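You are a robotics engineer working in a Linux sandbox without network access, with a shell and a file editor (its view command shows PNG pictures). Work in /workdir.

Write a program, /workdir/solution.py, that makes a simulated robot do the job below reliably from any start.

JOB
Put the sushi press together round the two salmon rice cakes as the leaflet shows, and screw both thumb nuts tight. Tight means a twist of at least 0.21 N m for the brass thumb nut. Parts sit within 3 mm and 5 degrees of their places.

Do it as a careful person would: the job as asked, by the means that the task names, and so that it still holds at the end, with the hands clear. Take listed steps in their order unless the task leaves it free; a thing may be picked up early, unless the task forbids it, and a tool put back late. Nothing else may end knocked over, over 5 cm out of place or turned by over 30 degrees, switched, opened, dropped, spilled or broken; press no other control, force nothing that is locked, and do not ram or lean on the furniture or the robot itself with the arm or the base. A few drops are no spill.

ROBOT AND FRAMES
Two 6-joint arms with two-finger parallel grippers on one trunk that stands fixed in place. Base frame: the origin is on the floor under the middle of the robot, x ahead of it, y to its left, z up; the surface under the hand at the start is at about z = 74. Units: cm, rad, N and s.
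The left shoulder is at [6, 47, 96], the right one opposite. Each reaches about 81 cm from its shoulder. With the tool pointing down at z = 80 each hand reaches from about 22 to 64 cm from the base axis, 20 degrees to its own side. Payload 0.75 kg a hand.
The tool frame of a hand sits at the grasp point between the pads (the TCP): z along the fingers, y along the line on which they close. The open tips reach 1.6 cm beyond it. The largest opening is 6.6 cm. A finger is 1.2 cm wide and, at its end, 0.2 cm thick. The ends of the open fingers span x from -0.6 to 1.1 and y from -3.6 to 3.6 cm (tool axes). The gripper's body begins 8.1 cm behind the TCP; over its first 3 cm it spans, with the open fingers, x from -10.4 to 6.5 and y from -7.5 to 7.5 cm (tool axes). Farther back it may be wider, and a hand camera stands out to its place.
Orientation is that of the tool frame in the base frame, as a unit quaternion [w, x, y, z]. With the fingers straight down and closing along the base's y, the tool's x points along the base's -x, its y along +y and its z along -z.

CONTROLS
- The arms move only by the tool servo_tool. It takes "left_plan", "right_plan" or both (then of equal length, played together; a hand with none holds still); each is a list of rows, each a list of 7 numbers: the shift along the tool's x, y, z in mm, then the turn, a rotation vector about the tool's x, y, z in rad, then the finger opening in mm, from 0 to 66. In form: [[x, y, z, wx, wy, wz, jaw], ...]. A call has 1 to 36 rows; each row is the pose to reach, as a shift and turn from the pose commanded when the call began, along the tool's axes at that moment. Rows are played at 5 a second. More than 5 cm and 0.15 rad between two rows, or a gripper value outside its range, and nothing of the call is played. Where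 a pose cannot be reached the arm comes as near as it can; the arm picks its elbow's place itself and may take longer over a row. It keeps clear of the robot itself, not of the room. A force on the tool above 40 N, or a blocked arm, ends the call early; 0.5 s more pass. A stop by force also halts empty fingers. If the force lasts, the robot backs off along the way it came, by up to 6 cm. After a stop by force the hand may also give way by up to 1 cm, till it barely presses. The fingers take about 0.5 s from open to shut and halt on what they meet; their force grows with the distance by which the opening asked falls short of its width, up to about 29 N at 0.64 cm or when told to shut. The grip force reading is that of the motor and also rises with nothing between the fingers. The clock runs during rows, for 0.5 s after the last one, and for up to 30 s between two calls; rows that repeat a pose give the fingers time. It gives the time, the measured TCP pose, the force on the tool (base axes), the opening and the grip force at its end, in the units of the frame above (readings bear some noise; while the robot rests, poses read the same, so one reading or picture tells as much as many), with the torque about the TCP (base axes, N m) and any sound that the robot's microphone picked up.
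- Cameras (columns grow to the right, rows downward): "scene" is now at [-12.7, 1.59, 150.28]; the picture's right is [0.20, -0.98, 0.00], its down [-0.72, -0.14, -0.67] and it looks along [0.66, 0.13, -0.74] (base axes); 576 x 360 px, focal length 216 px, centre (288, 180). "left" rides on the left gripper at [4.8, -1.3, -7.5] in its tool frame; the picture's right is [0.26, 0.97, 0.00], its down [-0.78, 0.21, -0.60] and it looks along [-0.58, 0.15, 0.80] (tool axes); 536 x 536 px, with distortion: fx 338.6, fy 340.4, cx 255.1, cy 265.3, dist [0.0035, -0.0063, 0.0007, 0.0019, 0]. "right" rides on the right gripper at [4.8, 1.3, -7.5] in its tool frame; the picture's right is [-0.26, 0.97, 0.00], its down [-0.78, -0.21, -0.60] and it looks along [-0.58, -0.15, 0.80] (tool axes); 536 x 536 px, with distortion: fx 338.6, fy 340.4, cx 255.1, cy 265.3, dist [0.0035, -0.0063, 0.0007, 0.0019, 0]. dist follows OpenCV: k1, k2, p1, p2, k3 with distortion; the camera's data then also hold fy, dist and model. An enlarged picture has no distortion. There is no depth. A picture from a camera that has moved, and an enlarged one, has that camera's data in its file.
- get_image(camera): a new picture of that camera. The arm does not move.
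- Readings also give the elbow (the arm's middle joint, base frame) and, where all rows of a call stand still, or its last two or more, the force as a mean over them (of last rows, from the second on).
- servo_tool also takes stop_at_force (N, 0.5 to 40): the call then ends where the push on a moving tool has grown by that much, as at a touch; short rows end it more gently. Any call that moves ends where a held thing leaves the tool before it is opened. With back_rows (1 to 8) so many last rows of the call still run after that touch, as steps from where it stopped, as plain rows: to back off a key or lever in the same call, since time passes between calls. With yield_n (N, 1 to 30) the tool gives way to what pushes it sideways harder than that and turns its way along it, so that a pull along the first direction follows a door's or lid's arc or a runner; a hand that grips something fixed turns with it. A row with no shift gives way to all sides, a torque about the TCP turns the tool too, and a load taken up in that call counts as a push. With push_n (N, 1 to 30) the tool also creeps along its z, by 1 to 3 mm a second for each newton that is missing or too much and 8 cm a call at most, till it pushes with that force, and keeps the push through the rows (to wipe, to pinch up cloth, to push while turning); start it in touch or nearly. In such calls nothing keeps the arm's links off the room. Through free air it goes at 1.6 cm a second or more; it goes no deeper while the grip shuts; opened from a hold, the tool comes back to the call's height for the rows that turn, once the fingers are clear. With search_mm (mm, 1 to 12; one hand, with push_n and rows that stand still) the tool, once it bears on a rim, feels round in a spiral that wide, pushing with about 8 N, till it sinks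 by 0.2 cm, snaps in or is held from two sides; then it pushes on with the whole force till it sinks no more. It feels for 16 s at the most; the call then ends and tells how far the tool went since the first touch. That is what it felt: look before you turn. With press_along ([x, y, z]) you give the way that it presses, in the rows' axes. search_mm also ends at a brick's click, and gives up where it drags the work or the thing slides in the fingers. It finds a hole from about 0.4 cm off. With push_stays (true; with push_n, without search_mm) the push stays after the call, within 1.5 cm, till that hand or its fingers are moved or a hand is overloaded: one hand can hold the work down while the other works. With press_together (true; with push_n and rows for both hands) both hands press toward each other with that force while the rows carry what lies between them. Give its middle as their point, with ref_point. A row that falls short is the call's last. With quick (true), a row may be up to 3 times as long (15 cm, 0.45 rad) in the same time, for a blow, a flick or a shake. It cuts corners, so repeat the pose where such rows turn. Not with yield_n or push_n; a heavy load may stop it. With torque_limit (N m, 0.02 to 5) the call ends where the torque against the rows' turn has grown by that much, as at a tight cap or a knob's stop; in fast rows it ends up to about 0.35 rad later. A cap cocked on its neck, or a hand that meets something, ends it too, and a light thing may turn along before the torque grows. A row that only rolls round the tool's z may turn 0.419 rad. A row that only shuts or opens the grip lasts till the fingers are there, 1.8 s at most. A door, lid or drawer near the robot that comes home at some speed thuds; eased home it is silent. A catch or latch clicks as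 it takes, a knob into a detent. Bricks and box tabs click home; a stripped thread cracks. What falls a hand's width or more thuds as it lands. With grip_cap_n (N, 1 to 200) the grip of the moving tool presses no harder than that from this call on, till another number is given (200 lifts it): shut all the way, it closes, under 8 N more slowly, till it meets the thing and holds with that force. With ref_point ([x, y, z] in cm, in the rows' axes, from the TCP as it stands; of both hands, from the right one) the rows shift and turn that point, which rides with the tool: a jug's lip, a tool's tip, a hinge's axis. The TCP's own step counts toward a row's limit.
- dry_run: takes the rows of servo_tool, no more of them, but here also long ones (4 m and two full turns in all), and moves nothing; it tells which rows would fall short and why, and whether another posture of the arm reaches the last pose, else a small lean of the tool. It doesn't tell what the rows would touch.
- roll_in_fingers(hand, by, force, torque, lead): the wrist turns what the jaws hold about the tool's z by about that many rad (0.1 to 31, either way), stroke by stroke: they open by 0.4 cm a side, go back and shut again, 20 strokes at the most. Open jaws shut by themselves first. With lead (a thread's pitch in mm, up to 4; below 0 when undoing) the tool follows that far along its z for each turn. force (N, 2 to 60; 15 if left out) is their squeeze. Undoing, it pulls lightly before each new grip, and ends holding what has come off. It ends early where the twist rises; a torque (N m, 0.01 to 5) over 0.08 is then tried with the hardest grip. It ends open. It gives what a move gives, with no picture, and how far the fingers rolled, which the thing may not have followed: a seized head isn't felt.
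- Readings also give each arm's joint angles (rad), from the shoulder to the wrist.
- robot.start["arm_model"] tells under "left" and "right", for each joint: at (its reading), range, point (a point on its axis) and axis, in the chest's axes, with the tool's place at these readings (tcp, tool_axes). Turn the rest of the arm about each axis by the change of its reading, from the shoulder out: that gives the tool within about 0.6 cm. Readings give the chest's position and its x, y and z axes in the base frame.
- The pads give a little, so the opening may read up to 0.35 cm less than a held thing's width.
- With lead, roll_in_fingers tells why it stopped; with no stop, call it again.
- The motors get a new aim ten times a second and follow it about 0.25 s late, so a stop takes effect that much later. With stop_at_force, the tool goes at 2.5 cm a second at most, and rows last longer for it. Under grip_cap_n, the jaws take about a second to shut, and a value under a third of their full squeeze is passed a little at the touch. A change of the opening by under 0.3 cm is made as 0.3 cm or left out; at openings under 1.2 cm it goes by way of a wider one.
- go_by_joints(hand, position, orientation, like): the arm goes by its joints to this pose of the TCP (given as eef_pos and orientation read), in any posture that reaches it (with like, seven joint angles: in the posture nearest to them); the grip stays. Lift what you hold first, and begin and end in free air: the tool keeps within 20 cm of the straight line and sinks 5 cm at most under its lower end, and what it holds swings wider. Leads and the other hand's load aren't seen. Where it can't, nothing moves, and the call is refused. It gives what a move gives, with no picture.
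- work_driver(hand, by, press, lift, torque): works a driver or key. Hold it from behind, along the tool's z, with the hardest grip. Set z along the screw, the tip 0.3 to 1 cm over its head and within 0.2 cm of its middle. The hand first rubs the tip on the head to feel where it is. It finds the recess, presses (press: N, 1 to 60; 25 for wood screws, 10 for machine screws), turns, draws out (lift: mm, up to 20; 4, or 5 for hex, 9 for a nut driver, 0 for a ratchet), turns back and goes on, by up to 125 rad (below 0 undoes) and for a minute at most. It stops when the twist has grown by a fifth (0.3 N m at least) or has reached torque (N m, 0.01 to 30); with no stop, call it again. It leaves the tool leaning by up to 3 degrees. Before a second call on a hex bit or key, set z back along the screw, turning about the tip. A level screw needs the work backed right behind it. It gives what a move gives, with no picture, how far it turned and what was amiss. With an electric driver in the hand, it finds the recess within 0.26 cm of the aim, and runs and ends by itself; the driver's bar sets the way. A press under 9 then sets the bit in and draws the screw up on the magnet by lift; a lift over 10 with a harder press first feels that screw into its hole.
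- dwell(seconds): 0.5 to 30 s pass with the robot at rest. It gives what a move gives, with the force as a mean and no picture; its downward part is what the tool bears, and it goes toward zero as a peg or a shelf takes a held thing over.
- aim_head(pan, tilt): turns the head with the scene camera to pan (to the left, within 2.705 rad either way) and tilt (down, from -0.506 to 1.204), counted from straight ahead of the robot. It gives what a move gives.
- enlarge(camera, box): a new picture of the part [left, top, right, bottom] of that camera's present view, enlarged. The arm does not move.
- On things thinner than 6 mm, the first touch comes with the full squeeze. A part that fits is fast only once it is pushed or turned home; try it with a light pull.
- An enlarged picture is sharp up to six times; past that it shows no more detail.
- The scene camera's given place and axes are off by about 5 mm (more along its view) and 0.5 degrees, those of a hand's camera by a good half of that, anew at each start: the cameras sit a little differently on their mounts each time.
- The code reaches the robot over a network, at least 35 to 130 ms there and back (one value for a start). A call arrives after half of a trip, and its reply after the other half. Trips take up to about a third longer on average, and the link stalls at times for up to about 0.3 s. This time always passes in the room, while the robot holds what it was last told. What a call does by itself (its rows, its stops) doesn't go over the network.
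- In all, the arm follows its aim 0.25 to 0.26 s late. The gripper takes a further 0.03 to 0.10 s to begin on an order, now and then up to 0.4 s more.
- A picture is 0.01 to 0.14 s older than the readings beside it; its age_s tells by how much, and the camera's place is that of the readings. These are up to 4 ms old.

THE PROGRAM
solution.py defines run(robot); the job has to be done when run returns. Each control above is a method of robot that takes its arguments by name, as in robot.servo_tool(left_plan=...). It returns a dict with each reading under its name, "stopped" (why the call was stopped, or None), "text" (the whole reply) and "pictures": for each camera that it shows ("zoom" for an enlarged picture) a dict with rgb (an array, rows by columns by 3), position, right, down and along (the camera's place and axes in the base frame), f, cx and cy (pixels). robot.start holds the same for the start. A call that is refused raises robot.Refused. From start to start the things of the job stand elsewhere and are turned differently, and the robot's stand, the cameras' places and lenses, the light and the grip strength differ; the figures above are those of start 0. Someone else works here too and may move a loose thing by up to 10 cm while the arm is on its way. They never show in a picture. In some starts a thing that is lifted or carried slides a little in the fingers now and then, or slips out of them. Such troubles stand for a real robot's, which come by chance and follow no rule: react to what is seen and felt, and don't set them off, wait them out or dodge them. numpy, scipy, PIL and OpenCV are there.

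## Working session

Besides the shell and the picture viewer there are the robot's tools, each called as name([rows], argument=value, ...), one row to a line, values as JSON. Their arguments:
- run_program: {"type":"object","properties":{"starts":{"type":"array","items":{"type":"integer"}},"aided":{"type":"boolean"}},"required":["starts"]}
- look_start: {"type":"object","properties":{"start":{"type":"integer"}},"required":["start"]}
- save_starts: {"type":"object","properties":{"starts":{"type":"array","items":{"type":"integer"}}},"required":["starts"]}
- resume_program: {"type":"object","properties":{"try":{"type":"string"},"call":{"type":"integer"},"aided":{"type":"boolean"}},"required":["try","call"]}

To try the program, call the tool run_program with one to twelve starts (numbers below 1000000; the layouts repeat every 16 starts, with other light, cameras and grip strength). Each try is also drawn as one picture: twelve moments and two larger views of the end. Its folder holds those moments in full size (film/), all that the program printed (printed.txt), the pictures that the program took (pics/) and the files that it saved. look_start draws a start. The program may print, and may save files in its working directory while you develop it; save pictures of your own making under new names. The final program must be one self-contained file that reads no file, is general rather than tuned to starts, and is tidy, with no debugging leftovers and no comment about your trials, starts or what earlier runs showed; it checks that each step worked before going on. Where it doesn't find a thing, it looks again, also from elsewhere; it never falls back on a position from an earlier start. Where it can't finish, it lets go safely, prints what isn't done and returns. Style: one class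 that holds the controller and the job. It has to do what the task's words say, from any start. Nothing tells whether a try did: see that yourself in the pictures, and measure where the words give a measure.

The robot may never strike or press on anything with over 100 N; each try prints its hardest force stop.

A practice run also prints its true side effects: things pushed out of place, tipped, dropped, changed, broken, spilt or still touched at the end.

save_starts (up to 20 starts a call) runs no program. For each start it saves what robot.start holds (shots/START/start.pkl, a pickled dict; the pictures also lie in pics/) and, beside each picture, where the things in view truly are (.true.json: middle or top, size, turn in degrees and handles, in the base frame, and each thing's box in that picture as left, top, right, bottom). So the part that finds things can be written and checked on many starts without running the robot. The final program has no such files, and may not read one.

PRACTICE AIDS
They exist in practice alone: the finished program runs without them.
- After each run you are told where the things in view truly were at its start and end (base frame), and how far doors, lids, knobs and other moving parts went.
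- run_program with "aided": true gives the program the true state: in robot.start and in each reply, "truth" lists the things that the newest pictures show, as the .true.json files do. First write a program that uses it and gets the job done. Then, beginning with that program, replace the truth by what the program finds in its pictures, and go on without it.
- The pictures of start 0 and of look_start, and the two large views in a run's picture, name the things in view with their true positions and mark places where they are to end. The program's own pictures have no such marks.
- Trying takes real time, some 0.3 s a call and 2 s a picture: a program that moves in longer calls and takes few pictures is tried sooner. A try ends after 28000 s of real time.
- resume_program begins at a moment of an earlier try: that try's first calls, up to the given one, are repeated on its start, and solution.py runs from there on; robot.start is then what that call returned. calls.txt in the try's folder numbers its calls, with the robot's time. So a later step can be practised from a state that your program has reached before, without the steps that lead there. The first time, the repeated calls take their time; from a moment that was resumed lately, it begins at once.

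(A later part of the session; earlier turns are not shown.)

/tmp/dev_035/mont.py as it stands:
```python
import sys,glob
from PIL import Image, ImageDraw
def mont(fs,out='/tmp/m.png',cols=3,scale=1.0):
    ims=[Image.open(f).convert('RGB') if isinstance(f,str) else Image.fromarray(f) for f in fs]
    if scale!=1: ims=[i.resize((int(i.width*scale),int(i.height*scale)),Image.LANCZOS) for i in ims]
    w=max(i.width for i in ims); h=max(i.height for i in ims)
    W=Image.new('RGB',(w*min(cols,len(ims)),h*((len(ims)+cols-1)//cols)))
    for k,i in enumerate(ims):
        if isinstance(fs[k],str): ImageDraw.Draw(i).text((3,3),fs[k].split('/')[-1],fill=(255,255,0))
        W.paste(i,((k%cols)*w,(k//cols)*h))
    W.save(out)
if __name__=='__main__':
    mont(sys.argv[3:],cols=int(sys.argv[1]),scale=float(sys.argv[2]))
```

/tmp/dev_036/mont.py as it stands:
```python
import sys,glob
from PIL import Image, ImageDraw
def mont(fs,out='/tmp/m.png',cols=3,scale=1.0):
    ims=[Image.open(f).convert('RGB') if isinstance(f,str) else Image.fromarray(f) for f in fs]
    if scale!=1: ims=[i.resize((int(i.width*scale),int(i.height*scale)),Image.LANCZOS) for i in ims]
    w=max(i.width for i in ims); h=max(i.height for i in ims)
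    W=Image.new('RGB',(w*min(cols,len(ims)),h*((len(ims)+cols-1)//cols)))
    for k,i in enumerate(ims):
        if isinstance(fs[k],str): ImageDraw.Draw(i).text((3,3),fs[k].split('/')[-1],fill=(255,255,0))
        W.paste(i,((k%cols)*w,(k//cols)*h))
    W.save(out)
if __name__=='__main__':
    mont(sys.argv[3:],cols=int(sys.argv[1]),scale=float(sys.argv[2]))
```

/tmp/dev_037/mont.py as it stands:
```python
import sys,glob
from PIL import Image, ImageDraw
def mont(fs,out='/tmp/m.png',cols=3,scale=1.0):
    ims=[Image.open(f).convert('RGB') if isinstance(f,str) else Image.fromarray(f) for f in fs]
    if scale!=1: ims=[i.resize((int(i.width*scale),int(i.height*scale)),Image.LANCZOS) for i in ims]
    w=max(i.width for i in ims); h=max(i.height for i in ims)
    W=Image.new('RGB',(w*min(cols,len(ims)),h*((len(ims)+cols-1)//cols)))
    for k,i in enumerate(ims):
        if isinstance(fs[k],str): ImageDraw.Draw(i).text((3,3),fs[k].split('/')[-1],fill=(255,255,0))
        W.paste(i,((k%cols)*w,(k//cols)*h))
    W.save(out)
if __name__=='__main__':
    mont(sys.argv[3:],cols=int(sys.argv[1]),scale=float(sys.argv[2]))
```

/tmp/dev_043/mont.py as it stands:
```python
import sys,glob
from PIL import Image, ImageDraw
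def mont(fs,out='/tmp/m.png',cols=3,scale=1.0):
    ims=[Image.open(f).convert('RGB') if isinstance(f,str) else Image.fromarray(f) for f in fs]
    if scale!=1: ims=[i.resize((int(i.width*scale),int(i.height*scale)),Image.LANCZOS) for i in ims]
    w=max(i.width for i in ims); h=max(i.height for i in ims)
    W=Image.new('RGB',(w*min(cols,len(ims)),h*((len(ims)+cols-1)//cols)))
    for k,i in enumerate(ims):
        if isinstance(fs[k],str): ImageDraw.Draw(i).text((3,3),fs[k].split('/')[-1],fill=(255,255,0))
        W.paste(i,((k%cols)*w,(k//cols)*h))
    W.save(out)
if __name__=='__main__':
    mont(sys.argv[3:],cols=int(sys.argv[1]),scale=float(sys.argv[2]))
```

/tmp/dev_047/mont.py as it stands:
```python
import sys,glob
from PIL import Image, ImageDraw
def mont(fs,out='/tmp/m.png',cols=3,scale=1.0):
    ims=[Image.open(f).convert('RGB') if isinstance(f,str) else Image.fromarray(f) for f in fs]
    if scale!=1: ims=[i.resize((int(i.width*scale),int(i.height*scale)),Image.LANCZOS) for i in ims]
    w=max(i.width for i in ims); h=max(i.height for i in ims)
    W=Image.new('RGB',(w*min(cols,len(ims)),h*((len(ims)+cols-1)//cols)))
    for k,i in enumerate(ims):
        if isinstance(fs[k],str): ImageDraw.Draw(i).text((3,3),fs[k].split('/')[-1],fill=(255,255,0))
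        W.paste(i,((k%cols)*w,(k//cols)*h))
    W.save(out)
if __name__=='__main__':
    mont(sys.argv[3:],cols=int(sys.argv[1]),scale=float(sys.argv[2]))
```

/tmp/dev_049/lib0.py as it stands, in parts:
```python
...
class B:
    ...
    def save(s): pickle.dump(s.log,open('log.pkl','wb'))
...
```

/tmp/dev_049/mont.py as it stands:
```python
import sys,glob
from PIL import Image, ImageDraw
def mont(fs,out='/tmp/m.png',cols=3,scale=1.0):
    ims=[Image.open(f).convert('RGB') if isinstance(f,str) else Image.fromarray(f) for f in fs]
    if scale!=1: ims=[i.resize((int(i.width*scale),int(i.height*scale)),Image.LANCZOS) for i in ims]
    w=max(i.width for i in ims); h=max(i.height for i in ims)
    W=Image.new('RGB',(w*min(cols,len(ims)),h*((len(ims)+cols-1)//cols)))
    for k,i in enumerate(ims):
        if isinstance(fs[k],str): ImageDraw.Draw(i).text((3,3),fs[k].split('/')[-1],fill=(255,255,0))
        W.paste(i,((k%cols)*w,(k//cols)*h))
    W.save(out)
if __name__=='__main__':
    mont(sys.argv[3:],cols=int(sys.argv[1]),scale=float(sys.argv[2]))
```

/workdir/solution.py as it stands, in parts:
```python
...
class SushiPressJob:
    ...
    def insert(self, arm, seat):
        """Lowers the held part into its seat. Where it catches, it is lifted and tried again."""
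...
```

run_program(starts=[672,673,674,675,676,677,678,679,680,681,682,683], aided=false)

```text
start 672: the program ran to its end; ended at 1834 s after 1152 calls; force stops 0; side effects: none; picture: runs/049_start672/film.png
truly, at the start (base frame, cm): sushi press base middle [56.8, 3.0, 80.3], turned -90.0 degrees; long slotted board middle [41.0, 29.4, 76.4], turned -117.0 degrees; salmon rice cake middle [42.7, -20.0, 76.4], turned -61.0 degrees; pressing block middle [55.6, -15.0, 75.8], turned -94.0 degrees; long slotted board middle [51.6, 31.6, 76.4], turned -92.0 degrees; salmon rice cake middle [46.1, -27.3, 76.4], turned -68.0 degrees; pressing block middle [55.6, -26.5, 75.8], turned -86.0 degrees; short slotted board middle [66.2, 41.6, 76.1], turned 10.0 degrees; short slotted board middle [60.9, 33.8, 76.1], turned 13.0 degrees; short slotted board middle [60.8, 28.2, 76.1], turned -3.0 degrees; clamp bar middle [42.5, 5.5, 74.8], turned -104.0 degrees; brass thumb nut middle [62.1, -17.7, 74.8], turned 89.0 degrees; brass thumb nut middle [64.9, -24.7, 74.8], turned 55.0 degrees; blue oblong platter middle [44.4, -23.7, 74.4], turned -65.0 degrees
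truly, at the end (base frame, cm): sushi press base middle [31.0, 1.3, 80.3], turned -90.0 degrees; long slotted board middle [34.1, 1.4, 78.2], turned 90.0 degrees; pressing block middle [30.9, 4.5, 81.4], turned -90.0 degrees; long slotted board middle [27.7, 1.4, 78.2], turned -90.0 degrees; pressing block middle [31.0, -1.8, 81.4], turned 0.0 degrees; short slotted board middle [31.0, -5.0, 78.5], turned 0.0 degrees; short slotted board middle [30.9, 1.3, 78.5], turned 0.0 degrees; short slotted board middle [30.9, 7.7, 78.5], turned 0.0 degrees; clamp bar middle [30.9, 1.3, 84.0], turned -89.0 degrees; brass thumb nut middle [30.9, 12.5, 85.7], turned 24.0 degrees; brass thumb nut middle [31.0, -9.9, 85.7], turned 102.0 degrees; blue oblong platter middle [44.4, -23.7, 74.4], turned -65.0 degrees
Trouble: the bar is not where it was.
The press is together, and both nuts are tight.

start 673: the program ran to its end; ended at 1485 s after 1077 calls; force stops 0; side effects: none; picture: runs/049_start673/film.png
truly, at the start (base frame, cm): sushi press base middle [58.4, 5.4, 80.3], turned -86.0 degrees; long slotted board middle [35.8, 29.8, 76.4], turned -53.0 degrees; salmon rice cake middle [41.2, -14.0, 76.4], turned -84.0 degrees; pressing block middle [54.6, -14.6, 75.8], turned -97.0 degrees; long slotted board middle [46.6, 31.5, 76.4], turned -73.0 degrees; salmon rice cake middle [41.5, -22.0, 76.4], turned -91.0 degrees; pressing block middle [55.5, -25.1, 75.8], turned -72.0 degrees; short slotted board middle [57.9, 40.9, 76.1], turned -25.0 degrees; short slotted board middle [58.2, 33.6, 76.1], turned 4.0 degrees; short slotted board middle [57.2, 29.4, 76.1], turned 3.0 degrees; clamp bar middle [42.1, 4.7, 74.8], turned -68.0 degrees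; brass thumb nut middle [65.8, -16.2, 74.8], turned 96.0 degrees; brass thumb nut middle [70.0, -26.0, 74.8], turned 69.0 degrees; blue oblong platter middle [41.4, -18.0, 74.4], turned -88.0 degrees
truly, at the end (base frame, cm): sushi press base middle [31.6, 5.1, 80.3], turned -91.0 degrees; long slotted board middle [28.4, 5.2, 78.2], turned -91.0 degrees; pressing block middle [31.6, 8.2, 81.4], turned -91.0 degrees; long slotted board middle [34.8, 5.1, 78.2], turned -91.0 degrees; salmon rice cake middle [31.7, 8.3, 78.0], turned 179.0 degrees; pressing block middle [31.4, 1.9, 81.4], turned -1.0 degrees; short slotted board middle [31.6, 5.1, 78.5], turned -1.0 degrees; short slotted board middle [31.7, 11.5, 78.5], turned -1.0 degrees; short slotted board middle [31.4, -1.2, 78.5], turned -1.0 degrees; clamp bar middle [31.5, 5.1, 84.0], turned -91.0 degrees; brass thumb nut middle [31.8, 16.3, 85.7], turned 137.0 degrees; brass thumb nut middle [31.4, -6.1, 85.7], turned 152.0 degrees
The press is together, and both nuts are tight.

start 674: the program ran to its end; ended at 1603 s after 1119 calls; force stops 0; side effects: none; picture: runs/049_start674/film.png
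truly, at the start (base frame, cm): sushi press base middle [57.9, 5.5, 80.3], turned -77.0 degrees; long slotted board middle [44.5, 28.2, 76.4], turned -88.0 degrees; salmon rice cake middle [42.2, -16.6, 76.4], turned -104.0 degrees; pressing block middle [54.9, -13.8, 75.8], turned -94.0 degrees; long slotted board middle [49.3, 33.2, 76.4], turned -88.0 degrees; salmon rice cake middle [39.8, -24.2, 76.4], turned -111.0 degrees; pressing block middle [55.9, -24.4, 75.8], turned -93.0 degrees; short slotted board middle [64.6, 41.6, 76.1], turned -5.0 degrees; short slotted board middle [63.9, 36.4, 76.1], turned 2.0 degrees; short slotted board middle [65.6, 23.0, 76.1], turned -2.0 degrees; clamp bar middle [42.4, 3.4, 74.8], turned -99.0 degrees; brass thumb nut middle [62.9, -16.2, 74.8], turned 104.0 degrees; brass thumb nut middle [62.6, -27.5, 74.8], turned 107.0 degrees; blue oblong platter middle [41.0, -20.4, 74.4], turned -108.0 degrees
truly, at the end (base frame, cm): sushi press base middle [33.1, 4.0, 80.3], turned -92.0 degrees; long slotted board middle [29.9, 4.2, 78.2], turned -92.0 degrees; pressing block middle [33.2, 7.2, 81.4], turned -92.0 degrees; long slotted board middle [36.3, 4.0, 78.2], turned -92.0 degrees; pressing block middle [33.1, 1.0, 81.4], turned -92.0 degrees; short slotted board middle [33.1, 4.1, 78.5], turned -2.0 degrees; short slotted board middle [33.3, 10.4, 78.5], turned -2.0 degrees; short slotted board middle [32.9, -2.3, 78.5], turned -2.0 degrees; clamp bar middle [33.1, 4.0, 84.0], turned -92.0 degrees; brass thumb nut middle [33.5, 15.2, 85.7], turned 139.0 degrees; brass thumb nut middle [32.8, -7.2, 85.7], turned 138.0 degrees; blue oblong platter middle [41.0, -20.4, 74.4], turned -108.0 degrees
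Trouble: stopped in row 5 (right hand): the held thing left the tool; the commanded pose is now the measured one.
The press is together, and both nuts are tight.

start 675: the program ran to its end; ended at 1635 s after 1134 calls; force stops 0; side effects: none; picture: runs/049_start675/film.png
truly, at the start (base frame, cm): sushi press base middle [57.3, 5.0, 80.3], turned -90.0 degrees; long slotted board middle [39.6, 26.5, 76.4], turned -83.0 degrees; salmon rice cake middle [38.2, -19.2, 76.4], turned -57.0 degrees; pressing block middle [55.0, -15.8, 75.8], turned -74.0 degrees; long slotted board middle [48.7, 34.0, 76.4], turned -108.0 degrees; salmon rice cake middle [42.1, -26.2, 76.4], turned -64.0 degrees; pressing block middle [54.6, -28.2, 75.8], turned -68.0 degrees; short slotted board middle [64.4, 42.3, 76.1], turned 20.0 degrees; short slotted board middle [67.4, 31.2, 76.1], turned 6.0 degrees; short slotted board middle [54.1, 21.4, 76.1], turned 5.0 degrees; clamp bar middle [43.6, 2.1, 74.8], turned -71.0 degrees; brass thumb nut middle [62.9, -17.9, 74.8], turned 113.0 degrees; brass thumb nut middle [64.4, -23.2, 74.8], turned 85.0 degrees; blue oblong platter middle [40.1, -22.7, 74.4], turned -61.0 degrees
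truly, at the end (base frame, cm): sushi press base middle [32.3, 1.3, 80.3], turned -91.0 degrees; long slotted board middle [29.0, 1.3, 78.2], turned -91.0 degrees; pressing block middle [32.3, 4.5, 81.4], turned -1.0 degrees; long slotted board middle [35.5, 1.2, 78.2], turned 89.0 degrees; pressing block middle [32.1, -2.0, 81.4], turned -1.0 degrees; short slotted board middle [32.4, 7.7, 78.5], turned -1.0 degrees; short slotted board middle [32.1, -5.1, 78.5], turned -1.0 degrees; short slotted board middle [32.2, 1.3, 78.5], turned -1.0 degrees; clamp bar middle [32.2, 1.3, 84.0], turned -91.0 degrees; brass thumb nut middle [32.5, 12.5, 85.7], turned 126.0 degrees; brass thumb nut middle [32.0, -9.9, 85.7], turned 50.0 degrees; blue oblong platter middle [40.1, -22.7, 74.4], turned -60.0 degrees
Trouble: the bar is not where it was.
Trouble: stopped in row 28 (left hand): the held thing left the tool; the commanded pose is now the measured one.
The press is together, and both nuts are tight.

start 676: the program ran to its end; ended at 1598 s after 1093 calls; force stops 0; side effects: none; picture: runs/049_start676/film.png
truly, at the start (base frame, cm): sushi press base middle [56.0, 5.7, 80.3], turned -74.0 degrees; long slotted board middle [43.8, 34.5, 76.4], turned -78.0 degrees; salmon rice cake middle [46.5, -18.9, 76.4], turned -82.0 degrees; pressing block middle [55.9, -14.6, 75.8], turned -104.0 degrees; long slotted board middle [50.6, 31.2, 76.4], turned -86.0 degrees; salmon rice cake middle [47.1, -26.9, 76.4], turned -89.0 degrees; pressing block middle [57.9, -27.0, 75.8], turned -115.0 degrees; short slotted board middle [61.7, 38.1, 76.1], turned -15.0 degrees; short slotted board middle [65.1, 32.0, 76.1], turned 19.0 degrees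; short slotted board middle [61.2, 24.6, 76.1], turned 14.0 degrees; clamp bar middle [40.2, 8.6, 74.8], turned -81.0 degrees; brass thumb nut middle [64.4, -13.8, 74.8], turned 68.0 degrees; brass thumb nut middle [64.6, -22.3, 74.8], turned 76.0 degrees; blue oblong platter middle [46.8, -22.9, 74.4], turned -86.0 degrees
truly, at the end (base frame, cm): sushi press base middle [31.6, 1.1, 80.3], turned -91.0 degrees; long slotted board middle [28.4, 1.1, 78.2], turned -91.0 degrees; pressing block middle [31.6, 4.2, 81.4], turned -91.0 degrees; long slotted board middle [34.8, 1.0, 78.2], turned -91.0 degrees; pressing block middle [31.6, -2.1, 81.4], turned -90.0 degrees; short slotted board middle [31.6, 1.0, 78.5], turned -1.0 degrees; short slotted board middle [31.5, -5.3, 78.5], turned -1.0 degrees; short slotted board middle [31.7, 7.5, 78.5], turned -1.0 degrees; clamp bar middle [31.6, 1.1, 84.0], turned -91.0 degrees; brass thumb nut middle [31.5, -10.1, 85.7], turned 95.0 degrees; brass thumb nut middle [31.7, 12.3, 85.7], turned 79.0 degrees; blue oblong platter middle [46.8, -22.9, 74.4], turned -86.0 degrees
Trouble: the bar is not where it was.
The press is together, and both nuts are tight.

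start 677: the program ran to its end; ended at 1637 s after 1114 calls; force stops 0; side effects: none; picture: runs/049_start677/film.png
truly, at the start (base frame, cm): sushi press base middle [55.8, 4.6, 80.3], turned -85.0 degrees; long slotted board middle [37.1, 33.7, 76.4], turned -102.0 degrees; salmon rice cake middle [43.7, -21.4, 76.4], turned -72.0 degrees; pressing block middle [56.2, -14.3, 75.8], turned -82.0 degrees; long slotted board middle [48.7, 32.0, 76.4], turned -102.0 degrees; salmon rice cake middle [45.6, -29.1, 76.4], turned -79.0 degrees; pressing block middle [58.0, -28.2, 75.8], turned -97.0 degrees; short slotted board middle [63.5, 42.0, 76.1], turned 34.0 degrees; short slotted board middle [69.3, 34.2, 76.1], turned 5.0 degrees; short slotted board middle [60.0, 24.1, 76.1], turned 30.0 degrees; clamp bar middle [39.9, 8.9, 74.8], turned -76.0 degrees; brass thumb nut middle [62.3, -16.0, 74.8], turned 101.0 degrees; brass thumb nut middle [67.6, -23.1, 74.8], turned 63.0 degrees; blue oblong platter middle [44.6, -25.2, 74.4], turned -76.0 degrees
truly, at the end (base frame, cm): sushi press base middle [32.7, 1.6, 80.3], turned -91.0 degrees; long slotted board middle [29.5, 1.6, 78.2], turned -91.0 degrees; pressing block middle [32.9, 4.7, 81.4], turned -91.0 degrees; long slotted board middle [35.9, 1.6, 78.2], turned -91.0 degrees; pressing block middle [32.7, -1.6, 81.4], turned -91.0 degrees; short slotted board middle [32.8, 1.6, 78.5], turned -1.0 degrees; short slotted board middle [32.6, -4.8, 78.5], turned -1.0 degrees; short slotted board middle [32.8, 8.0, 78.5], turned -1.0 degrees; clamp bar middle [32.7, 1.6, 84.0], turned -91.0 degrees; brass thumb nut middle [32.9, 12.8, 85.7], turned 157.0 degrees; brass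 thumb nut middle [32.5, -9.6, 85.7], turned 123.0 degrees; blue oblong platter middle [44.6, -25.2, 74.4], turned -76.0 degrees
Trouble: the block is not where it was.
The press is together, and both nuts are tight.

start 678: the program ran to its end; ended at 1610 s after 1161 calls; force stops 0; side effects: none; picture: runs/049_start678/film.png
truly, at the start (base frame, cm): sushi press base middle [57.4, 5.8, 80.3], turned -84.0 degrees; long slotted board middle [41.0, 31.6, 76.4], turned -66.0 degrees; salmon rice cake middle [35.1, -14.6, 76.4], turned -97.0 degrees; pressing block middle [46.0, -16.8, 75.8], turned -125.0 degrees; long slotted board middle [50.2, 33.5, 76.4], turned -83.0 degrees; salmon rice cake middle [33.6, -22.4, 76.4], turned -104.0 degrees; pressing block middle [55.2, -22.4, 75.8], turned -104.0 degrees; short slotted board middle [65.9, 39.6, 76.1], turned 4.0 degrees; short slotted board middle [65.3, 31.6, 76.1], turned -15.0 degrees; short slotted board middle [59.2, 25.7, 76.1], turned 15.0 degrees; clamp bar middle [40.7, 4.9, 74.8], turned -72.0 degrees; brass thumb nut middle [62.1, -19.2, 74.8], turned 93.0 degrees; brass thumb nut middle [61.9, -26.3, 74.8], turned 92.0 degrees; blue oblong platter middle [34.4, -18.5, 74.4], turned -101.0 degrees
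truly, at the end (base frame, cm): sushi press base middle [36.5, 6.9, 80.3], turned -72.0 degrees; long slotted board middle [33.5, 5.9, 78.2], turned -72.0 degrees; pressing block middle [35.4, 9.9, 81.4], turned -72.0 degrees; long slotted board middle [39.5, 7.9, 78.2], turned -71.0 degrees; pressing block middle [37.5, 3.8, 81.4], turned -71.0 degrees; short slotted board middle [34.5, 13.0, 78.5], turned 18.0 degrees; short slotted board middle [38.5, 0.8, 78.5], turned 19.0 degrees; short slotted board middle [36.5, 6.9, 78.5], turned 18.0 degrees; clamp bar middle [36.5, 6.9, 84.0], turned -71.0 degrees; brass thumb nut middle [40.1, -3.7, 85.7], turned 50.0 degrees; brass thumb nut middle [33.0, 17.5, 85.7], turned 127.0 degrees; blue oblong platter middle [34.4, -18.5, 74.4], turned -101.0 degrees
Trouble: stopped in row 5 (left hand): the held thing left the tool; the commanded pose is now the measured one.
Trouble: the nut is not where it was.
The press is together, and both nuts are tight.

start 679: the program ran to its end; ended at 1634 s after 1150 calls; force stops 0; side effects: none; picture: runs/049_start679/film.png
truly, at the start (base frame, cm): sushi press base middle [53.2, 4.8, 80.3], turned -89.0 degrees; long slotted board middle [35.6, 30.7, 76.4], turned -124.0 degrees; salmon rice cake middle [39.8, -16.1, 76.4], turned -91.0 degrees; pressing block middle [54.4, -15.2, 75.8], turned -87.0 degrees; long slotted board middle [49.3, 32.9, 76.4], turned -90.0 degrees; salmon rice cake middle [39.1, -24.0, 76.4], turned -98.0 degrees; pressing block middle [58.5, -25.4, 75.8], turned -96.0 degrees; short slotted board middle [72.4, 35.6, 76.1], turned -36.0 degrees; short slotted board middle [57.8, 37.4, 76.1], turned -20.0 degrees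; short slotted board middle [61.4, 24.2, 76.1], turned 17.0 degrees; clamp bar middle [42.0, 4.9, 74.8], turned -95.0 degrees; brass thumb nut middle [63.6, -13.5, 74.8], turned 114.0 degrees; brass thumb nut middle [64.8, -24.6, 74.8], turned 111.0 degrees; blue oblong platter middle [39.4, -20.0, 74.4], turned -95.0 degrees
truly, at the end (base frame, cm): sushi press base middle [31.1, 4.0, 80.3], turned -90.0 degrees; long slotted board middle [34.3, 4.0, 78.2], turned 90.0 degrees; pressing block middle [31.2, 7.2, 81.4], turned -91.0 degrees; long slotted board middle [27.9, 4.0, 78.2], turned -90.0 degrees; pressing block middle [31.1, 0.9, 81.4], turned -90.0 degrees; short slotted board middle [31.1, -2.3, 78.5], turned 0.0 degrees; short slotted board middle [31.1, 4.0, 78.5], turned 0.0 degrees; short slotted board middle [31.2, 10.4, 78.5], turned -1.0 degrees; clamp bar middle [31.1, 3.9, 84.0], turned -90.0 degrees; brass thumb nut middle [31.1, -7.2, 85.7], turned 84.0 degrees; brass thumb nut middle [31.2, 15.2, 85.7], turned 123.0 degrees; blue oblong platter middle [39.4, -20.0, 74.4], turned -95.0 degrees
Trouble: the bar is not where it was.
The press is together, and both nuts are tight.

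start 680: the program ran to its end; ended at 1563 s after 1090 calls; force stops 0; side effects: none; picture: runs/049_start680/film.png
truly, at the start (base frame, cm): sushi press base middle [56.8, 5.6, 80.3], turned -101.0 degrees; long slotted board middle [41.9, 31.6, 76.4], turned -58.0 degrees; salmon rice cake middle [35.0, -7.0, 76.4], turned -93.0 degrees; pressing block middle [46.0, -18.2, 75.8], turned -89.0 degrees; long slotted board middle [50.9, 33.8, 76.4], turned -83.0 degrees; salmon rice cake middle [34.0, -14.9, 76.4], turned -100.0 degrees; pressing block middle [54.1, -16.0, 75.8], turned -116.0 degrees; short slotted board middle [64.2, 38.3, 76.1], turned -10.0 degrees; short slotted board middle [65.4, 30.8, 76.1], turned -6.0 degrees; short slotted board middle [59.6, 25.8, 76.1], turned 3.0 degrees; clamp bar middle [43.2, 3.8, 74.8], turned -88.0 degrees; brass thumb nut middle [63.0, -16.9, 74.8], turned 90.0 degrees; brass thumb nut middle [71.7, -22.9, 74.8], turned 53.0 degrees; blue oblong platter middle [34.5, -11.0, 74.4], turned -97.0 degrees
truly, at the end (base frame, cm): sushi press base middle [32.1, 13.2, 80.3], turned -94.0 degrees; long slotted board middle [28.9, 13.4, 78.2], turned -94.0 degrees; pressing block middle [32.2, 16.3, 81.4], turned -4.0 degrees; long slotted board middle [35.3, 13.0, 78.2], turned -94.0 degrees; pressing block middle [31.8, 9.9, 81.4], turned -94.0 degrees; short slotted board middle [32.5, 19.6, 78.5], turned -4.0 degrees; short slotted board middle [31.7, 6.7, 78.5], turned -4.0 degrees; short slotted board middle [32.1, 13.1, 78.5], turned -4.0 degrees; clamp bar middle [32.0, 13.2, 84.0], turned -93.0 degrees; brass thumb nut middle [32.8, 24.4, 85.7], turned 93.0 degrees; brass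 thumb nut middle [31.4, 2.0, 85.7], turned 77.0 degrees
The press is together, and both nuts are tight.

start 681: the program ran to its end; ended at 1481 s after 1060 calls; force stops 0; side effects: none; picture: runs/049_start681/film.png
truly, at the start (base frame, cm): sushi press base middle [58.5, 4.5, 80.3], turned -60.0 degrees; long slotted board middle [33.9, 32.0, 76.4], turned -85.0 degrees; salmon rice cake middle [40.5, -18.7, 76.4], turned -67.0 degrees; pressing block middle [54.0, -17.0, 75.8], turned -98.0 degrees; long slotted board middle [41.1, 29.6, 76.4], turned -82.0 degrees; salmon rice cake middle [43.0, -26.2, 76.4], turned -74.0 degrees; pressing block middle [55.5, -25.4, 75.8], turned -79.0 degrees; short slotted board middle [56.1, 39.1, 76.1], turned -1.0 degrees; short slotted board middle [66.3, 23.1, 76.1], turned 3.0 degrees; short slotted board middle [51.1, 31.4, 76.1], turned -11.0 degrees; clamp bar middle [40.0, 4.5, 74.8], turned -77.0 degrees; brass thumb nut middle [62.7, -16.1, 74.8], turned 113.0 degrees; brass thumb nut middle [68.7, -18.9, 74.8], turned 64.0 degrees; blue oblong platter middle [41.7, -22.4, 74.4], turned -71.0 degrees
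truly, at the end (base frame, cm): sushi press base middle [31.9, 1.4, 80.3], turned -92.0 degrees; long slotted board middle [35.1, 1.3, 78.2], turned -93.0 degrees; pressing block middle [32.1, 4.7, 81.4], turned -93.0 degrees; long slotted board middle [28.7, 1.6, 78.2], turned -93.0 degrees; pressing block middle [31.8, -1.8, 81.4], turned -2.0 degrees; short slotted board middle [32.2, 7.8, 78.5], turned -3.0 degrees; short slotted board middle [31.6, -4.9, 78.5], turned -3.0 degrees; short slotted board middle [31.9, 1.4, 78.5], turned -3.0 degrees; clamp bar middle [31.9, 1.3, 84.0], turned -92.0 degrees; brass thumb nut middle [32.4, 12.6, 85.7], turned 154.0 degrees; brass thumb nut middle [31.4, -9.8, 85.7], turned 108.0 degrees; blue oblong platter middle [41.7, -22.4, 74.4], turned -71.0 degrees
The press is together, and both nuts are tight.

start 682: the program ran to its end; ended at 1510 s after 1074 calls; force stops 0; side effects: none; picture: runs/049_start682/film.png
truly, at the start (base frame, cm): sushi press base middle [57.2, 4.4, 80.3], turned -94.0 degrees; long slotted board middle [43.6, 36.6, 76.4], turned -99.0 degrees; salmon rice cake middle [37.1, -17.1, 76.4], turned -68.0 degrees; pressing block middle [51.5, -16.6, 75.8], turned -66.0 degrees; long slotted board middle [49.9, 35.0, 76.4], turned -92.0 degrees; salmon rice cake middle [39.5, -24.7, 76.4], turned -75.0 degrees; pressing block middle [57.9, -26.4, 75.8], turned -70.0 degrees; short slotted board middle [63.4, 37.2, 76.1], turned -6.0 degrees; short slotted board middle [61.4, 22.5, 76.1], turned 16.0 degrees; short slotted board middle [58.8, 31.0, 76.1], turned -6.0 degrees; clamp bar middle [40.2, 7.4, 74.8], turned -66.0 degrees; brass thumb nut middle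 [64.5, -15.8, 74.8], turned 89.0 degrees; brass thumb nut middle [71.3, -21.2, 74.8], turned 73.0 degrees; blue oblong platter middle [38.3, -20.9, 74.4], turned -72.0 degrees
truly, at the end (base frame, cm): sushi press base middle [32.6, 2.4, 80.3], turned -78.0 degrees; long slotted board middle [35.7, 3.1, 78.2], turned -78.0 degrees; pressing block middle [33.1, -0.7, 81.4], turned -78.0 degrees; long slotted board middle [29.4, 1.8, 78.2], turned -78.0 degrees; pressing block middle [31.8, 5.5, 81.4], turned 12.0 degrees; short slotted board middle [31.2, 8.7, 78.5], turned 12.0 degrees; short slotted board middle [33.8, -3.8, 78.5], turned 12.0 degrees; short slotted board middle [32.5, 2.4, 78.5], turned 12.0 degrees; clamp bar middle [32.5, 2.5, 84.0], turned -78.0 degrees; brass thumb nut middle [30.3, 13.4, 85.7], turned 64.0 degrees; brass thumb nut middle [34.9, -8.5, 85.7], turned 64.0 degrees; blue oblong platter middle [38.3, -20.9, 74.4], turned -72.0 degrees
The press is together, and both nuts are tight.

start 683: the program ran to its end; ended at 1651 s after 1109 calls; force stops 0; side effects: none; picture: runs/049_start683/film.png
truly, at the start (base frame, cm): sushi press base middle [57.3, 4.3, 80.3], turned -85.0 degrees; long slotted board middle [43.6, 31.8, 76.4], turned -73.0 degrees; salmon rice cake middle [44.7, -20.9, 76.4], turned -108.0 degrees; pressing block middle [54.3, -16.7, 75.8], turned -99.0 degrees; long slotted board middle [52.0, 34.5, 76.4], turned -93.0 degrees; salmon rice cake middle [41.7, -28.4, 76.4], turned -115.0 degrees; pressing block middle [55.5, -28.4, 75.8], turned -110.0 degrees; short slotted board middle [61.4, 43.2, 76.1], turned 5.0 degrees; short slotted board middle [60.6, 33.8,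 76.1], turned -28.0 degrees; short slotted board middle [61.0, 26.7, 76.1], turned 14.0 degrees; clamp bar middle [44.0, 8.6, 74.8], turned -103.0 degrees; brass thumb nut middle [64.4, -17.0, 74.8], turned 86.0 degrees; brass thumb nut middle [71.3, -26.1, 74.8], turned 91.0 degrees; blue oblong platter middle [43.2, -24.6, 74.4], turned -112.0 degrees
truly, at the end (base frame, cm): sushi press base middle [31.9, 1.3, 80.3], turned -90.0 degrees; long slotted board middle [28.7, 1.3, 78.2], turned -90.0 degrees; pressing block middle [31.9, 4.4, 81.4], turned -90.0 degrees; long slotted board middle [35.1, 1.3, 78.2], turned -90.0 degrees; pressing block middle [31.8, -1.9, 81.4], turned -90.0 degrees; short slotted board middle [31.9, 1.3, 78.5], turned 0.0 degrees; short slotted board middle [31.9, 7.7, 78.5], turned 0.0 degrees; short slotted board middle [31.9, -5.1, 78.5], turned 0.0 degrees; clamp bar middle [31.9, 1.4, 84.0], turned -90.0 degrees; brass thumb nut middle [31.9, 12.5, 85.7], turned 36.0 degrees; brass thumb nut middle [31.9, -9.9, 85.7], turned 168.0 degrees; blue oblong platter middle [43.2, -24.6, 74.4], turned -112.0 degrees
Trouble: the bar is not where it was.
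The press is together, and both nuts are tight.
```

```bash
cd /workdir
cat > /tmp/chk.py <<'E'
import numpy as np
# base x y yaw | long x2 | blocks x2 | short x3 | bar   (x y yaw), copied from the run's true end states
D={672:"31.0 1.3 -90|34.1 1.4 90,27.7 1.4 -90|30.9 4.5 -90,31.0 -1.8 0|31.0 -5.0 0,30.9 1.3 0,30.9 7.7 0|30.9 1.3 -89",
673:"31.6 5.1 -91|28.4 5.2 -91,34.8 5.1 -91|31.6 8.2 -91,31.4 1.9 -1|31.6 5.1 -1,31.7 11.5 -1,31.4 -1.2 -1|31.5 5.1 -91",
674:"33.1 4.0 -92|29.9 4.2 -92,36.3 4.0 -92|33.2 7.2 -92,33.1 1.0 -92|33.1 4.1 -2,33.3 10.4 -2,32.9 -2.3 -2|33.1 4.0 -92",
675:"32.3 1.3 -91|29.0 1.3 -91,35.5 1.2 89|32.3 4.5 -1,32.1 -2.0 -1|32.4 7.7 -1,32.1 -5.1 -1,32.2 1.3 -1|32.2 1.3 -91",
676:"31.6 1.1 -91|28.4 1.1 -91,34.8 1.0 -91|31.6 4.2 -91,31.6 -2.1 -90|31.6 1.0 -1,31.5 -5.3 -1,31.7 7.5 -1|31.6 1.1 -91",
677:"32.7 1.6 -91|29.5 1.6 -91,35.9 1.6 -91|32.9 4.7 -91,32.7 -1.6 -91|32.8 1.6 -1,32.6 -4.8 -1,32.8 8.0 -1|32.7 1.6 -91",
678:"36.5 6.9 -72|33.5 5.9 -72,39.5 7.9 -71|35.4 9.9 -72,37.5 3.8 -71|34.5 13.0 18,38.5 0.8 19,36.5 6.9 18|36.5 6.9 -71",
679:"31.1 4.0 -90|34.3 4.0 90,27.9 4.0 -90|31.2 7.2 -91,31.1 0.9 -90|31.1 -2.3 0,31.1 4.0 0,31.2 10.4 -1|31.1 3.9 -90",
680:"32.1 13.2 -94|28.9 13.4 -94,35.3 13.0 -94|32.2 16.3 -4,31.8 9.9 -94|32.5 19.6 -4,31.7 6.7 -4,32.1 13.1 -4|32.0 13.2 -93",
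681:"31.9 1.4 -92|35.1 1.3 -93,28.7 1.6 -93|32.1 4.7 -93,31.8 -1.8 -2|32.2 7.8 -3,31.6 -4.9 -3,31.9 1.4 -3|31.9 1.3 -92",
682:"32.6 2.4 -78|35.7 3.1 -78,29.4 1.8 -78|33.1 -0.7 -78,31.8 5.5 12|31.2 8.7 12,33.8 -3.8 12,32.5 2.4 12|32.5 2.5 -78",
683:"31.9 1.3 -90|28.7 1.3 -90,35.1 1.3 -90|31.9 4.4 -90,31.8 -1.9 -90|31.9 1.3 0,31.9 7.7 0,31.9 -5.1 0|31.9 1.4 -90"}
H=[[(0,3.2),(0,-3.2)],[(3.2,0),(-3.2,0)],[(0,0),(6.4,0),(-6.4,0)],[(0,0)]]
for k,s in D.items():
    g=[[list(map(float,p.split())) for p in q.split(',')] for q in s.split('|')]; bx,by,ba=g[0][0]; c,n=np.cos(np.radians(ba)),np.sin(np.radians(ba))
    e=[(min(np.hypot(c*(x-bx)+n*(y-by)-u,-n*(x-bx)+c*(y-by)-v) for u,v in h),abs((a-ba+45)%90-45)) for parts,h in zip(g[1:],H) for x,y,a in parts]
    print(k,'worst %.1f mm %.0f deg'%(10*max(d for d,_ in e),max(a for _,a in e)),end='; ')
E
python3 /tmp/chk.py; echo
cat > /tmp/cakes.py <<'E'
import glob,numpy as np,sys
sys.path.insert(0,'/workdir/dev')
from PIL import Image, ImageDraw
ims=[]
for d in sorted(glob.glob('/workdir/runs/049_*')):
    fs=sorted(glob.glob(d+'/pics/*.png'),key=lambda f:int(f.split('/')[-1].split('_')[0])); n=[int(f.split('/')[-1].split('_')[0]) for f in fs]
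    scans=[fs[i+2] for i in range(len(fs)-3) if n[i+3]==n[i]+3 and all('zoom' in f for f in fs[i:i+4])]
    def salmon(f):
        a=np.asarray(Image.open(f).convert('RGB')).astype(float)+1; r,g,b=a[...,0],a[...,1],a[...,2]
        return ((r>170)&(r/g>1.4)&(r/b>1.8)).sum()
    f=max(scans[2:12],key=salmon); im=Image.open(f).convert('RGB'); im.thumbnail((420,330)); ImageDraw.Draw(im).text((3,3),d[-3:]+' '+f.split('/')[-1],fill=(255,255,0)); ims.append(im)
W=Image.new('RGB',(1260,4*max(i.height for i in ims)))
for k,i in enumerate(ims): W.paste(i,(k%3*420,k//3*max(j.height for j in ims)))
W.save('/tmp/m.png')
E
python3 /tmp/cakes.py; cmp solution.py /tmp/built_049.py && cmp solution.py runs/049_start683/solution.py && echo "solution.py is the tested file"
```

```text
672 worst 1.4 mm 1 deg; 673 worst 1.4 mm 0 deg; 674 worst 2.3 mm 0 deg; 675 worst 1.8 mm 0 deg; 676 worst 1.1 mm 1 deg; 677 worst 1.8 mm 0 deg; 678 worst 1.2 mm 1 deg; 679 worst 1.0 mm 1 deg; 680 worst 1.5 mm 1 deg; 681 worst 1.3 mm 1 deg; 682 worst 1.7 mm 0 deg; 683 worst 1.0 mm 0 deg; 
solution.py is the tested file
```

View /tmp/m.png

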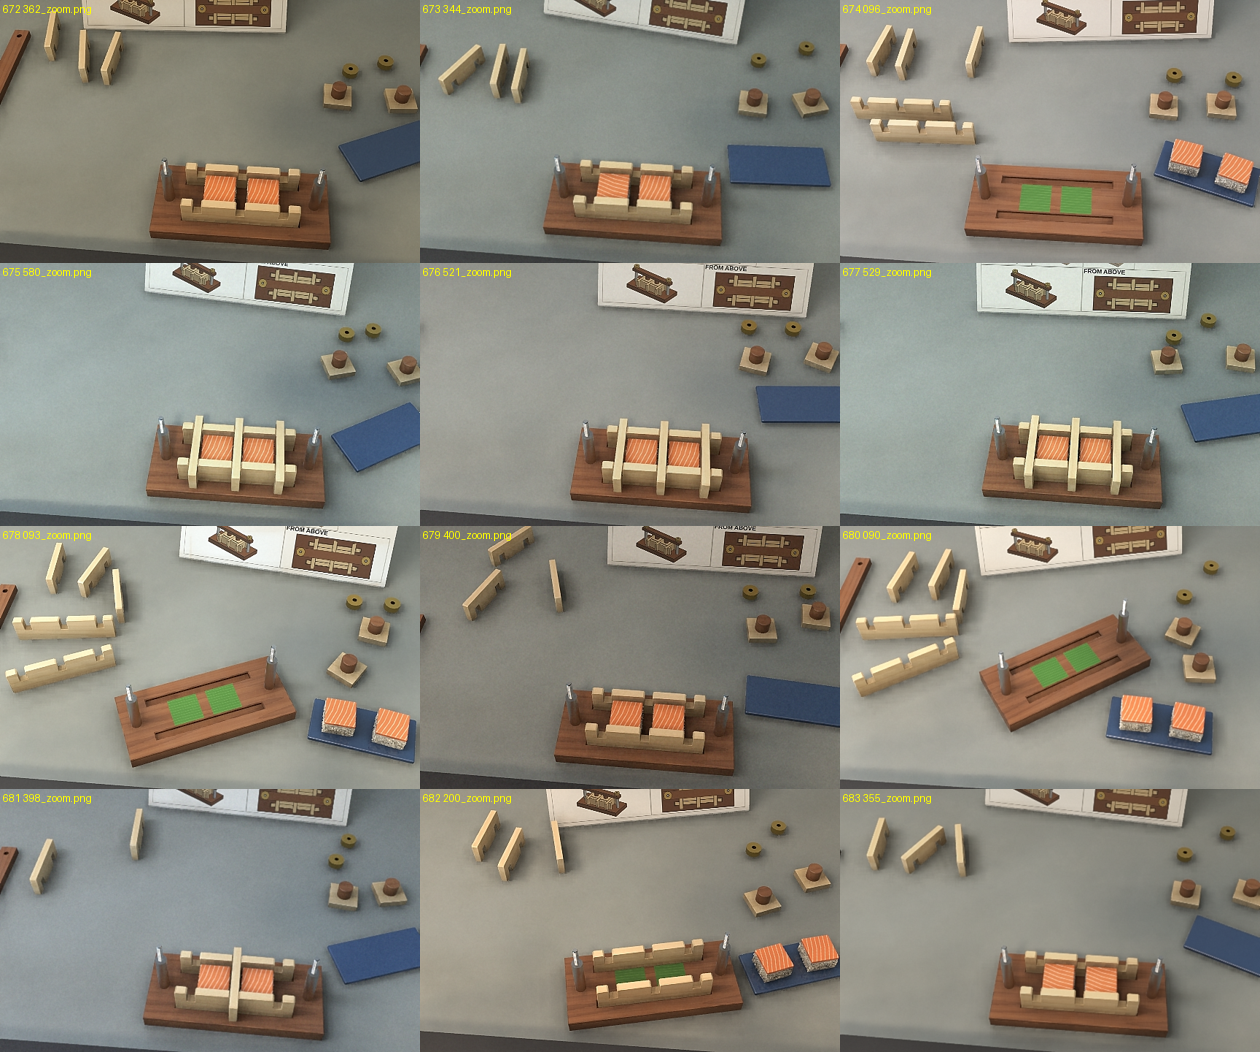

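View /workdir/runs/049_start675/film.png

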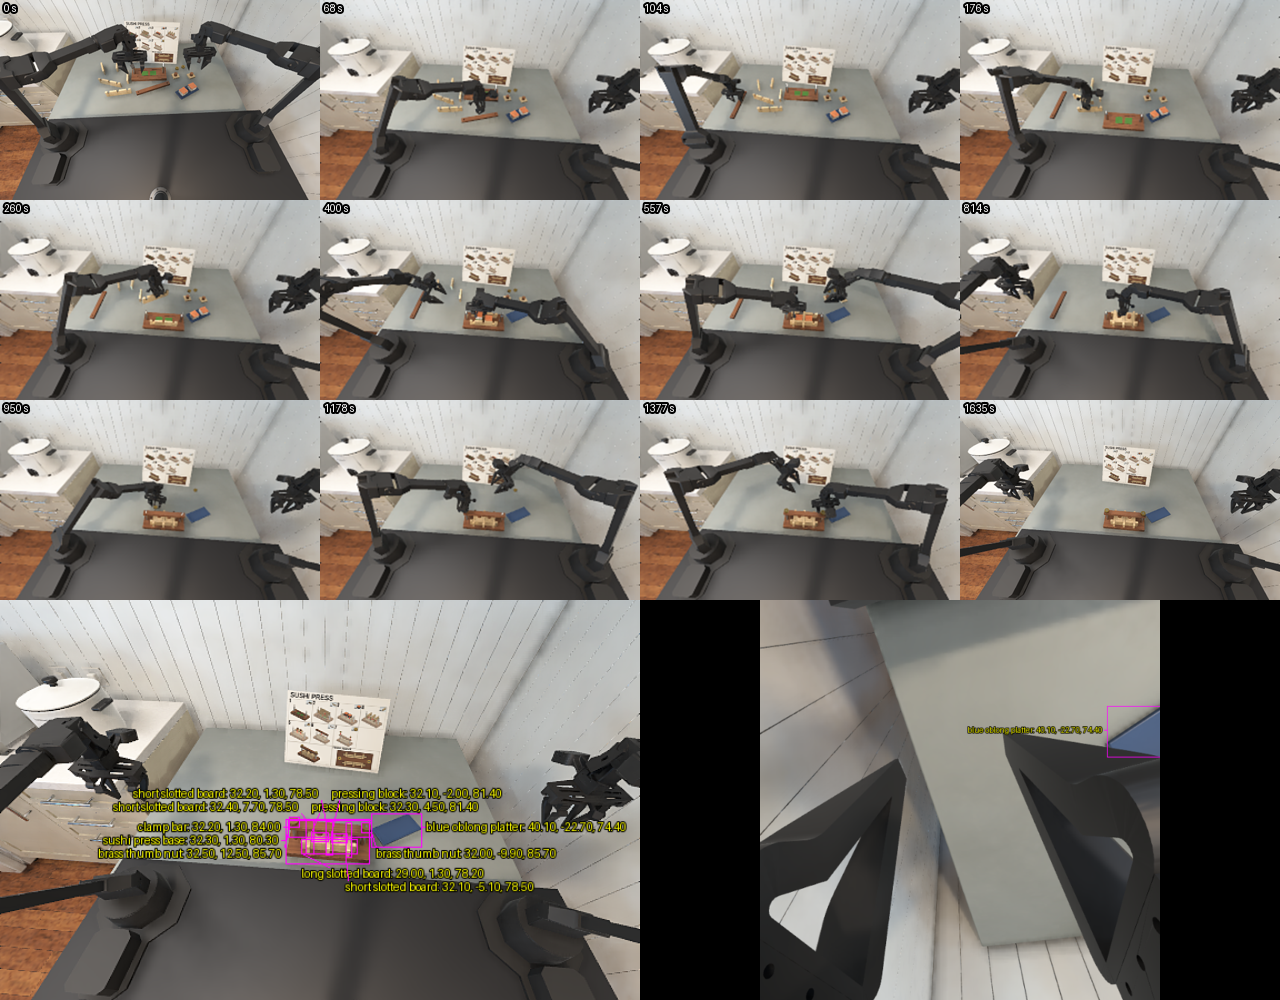

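```bash
cd /workdir; cat > /tmp/cakes2.py <<'E'
import glob,sys
sys.path.insert(0,'/workdir/dev')
from mont import mont
out=[]
for s in (674,678,680,682):
    fs=sorted(glob.glob(f'/workdir/runs/049_start{s}/pics/*.png'),key=lambda f:int(f.split('/')[-1].split('_')[0])); n=[int(f.split('/')[-1].split('_')[0]) for f in fs]
    scans=[(n[i],fs[i+2]) for i in range(len(fs)-3) if n[i+3]==n[i]+3 and all('zoom' in f for f in fs[i:i+4]) and (i+4>=len(fs) or not('zoom' in fs[i+4] and n[i+4]==n[i]+4))]
    out+=[min(scans,key=lambda e:abs(e[0]-k))[1] for k in (400,490)]+[scans[-1][1]]
mont(out,cols=3,scale=0.7)
E
python3 /tmp/cakes2.py
```

```text
(no output)
```

View /tmp/m.png

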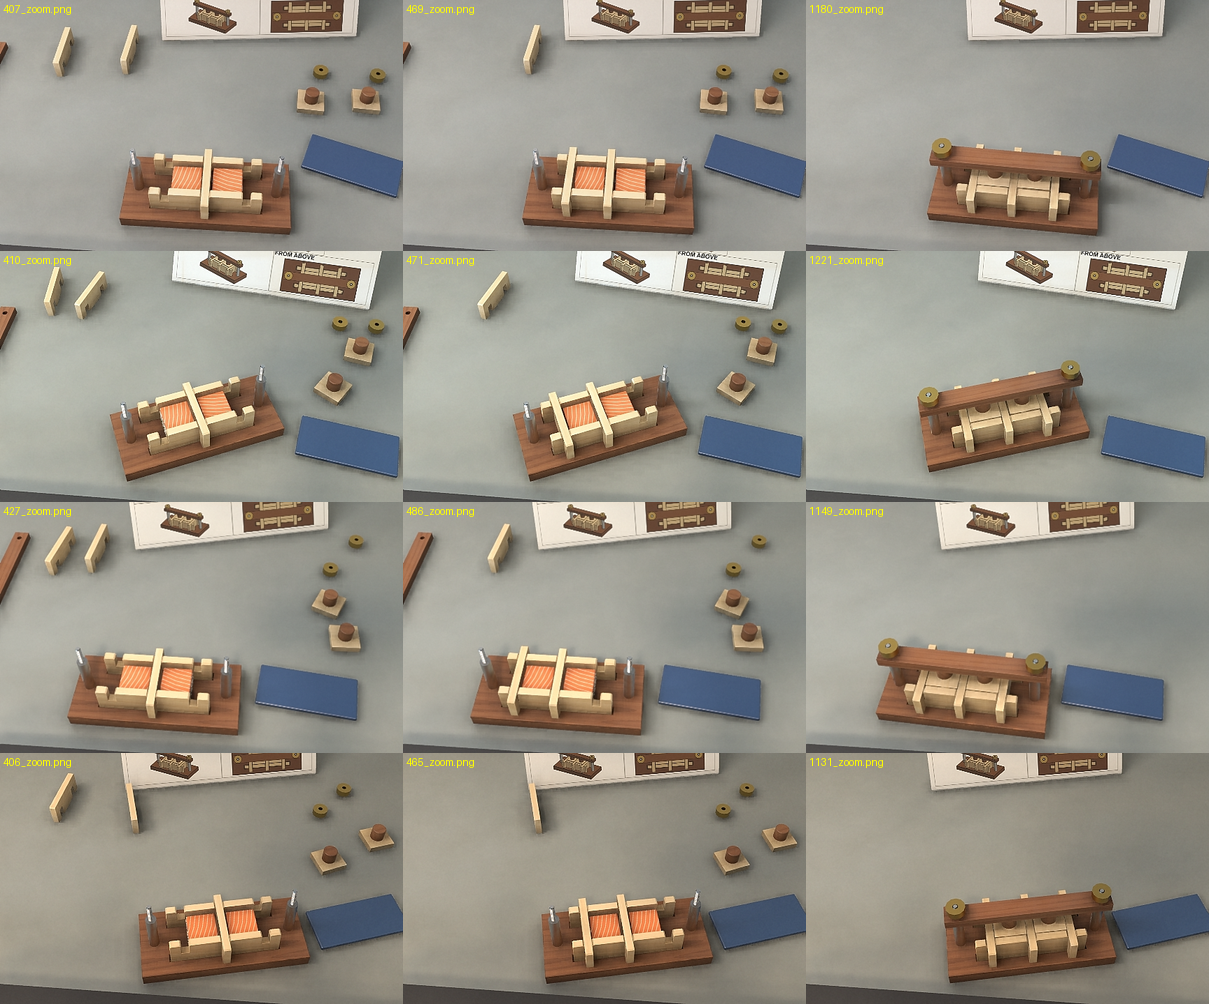

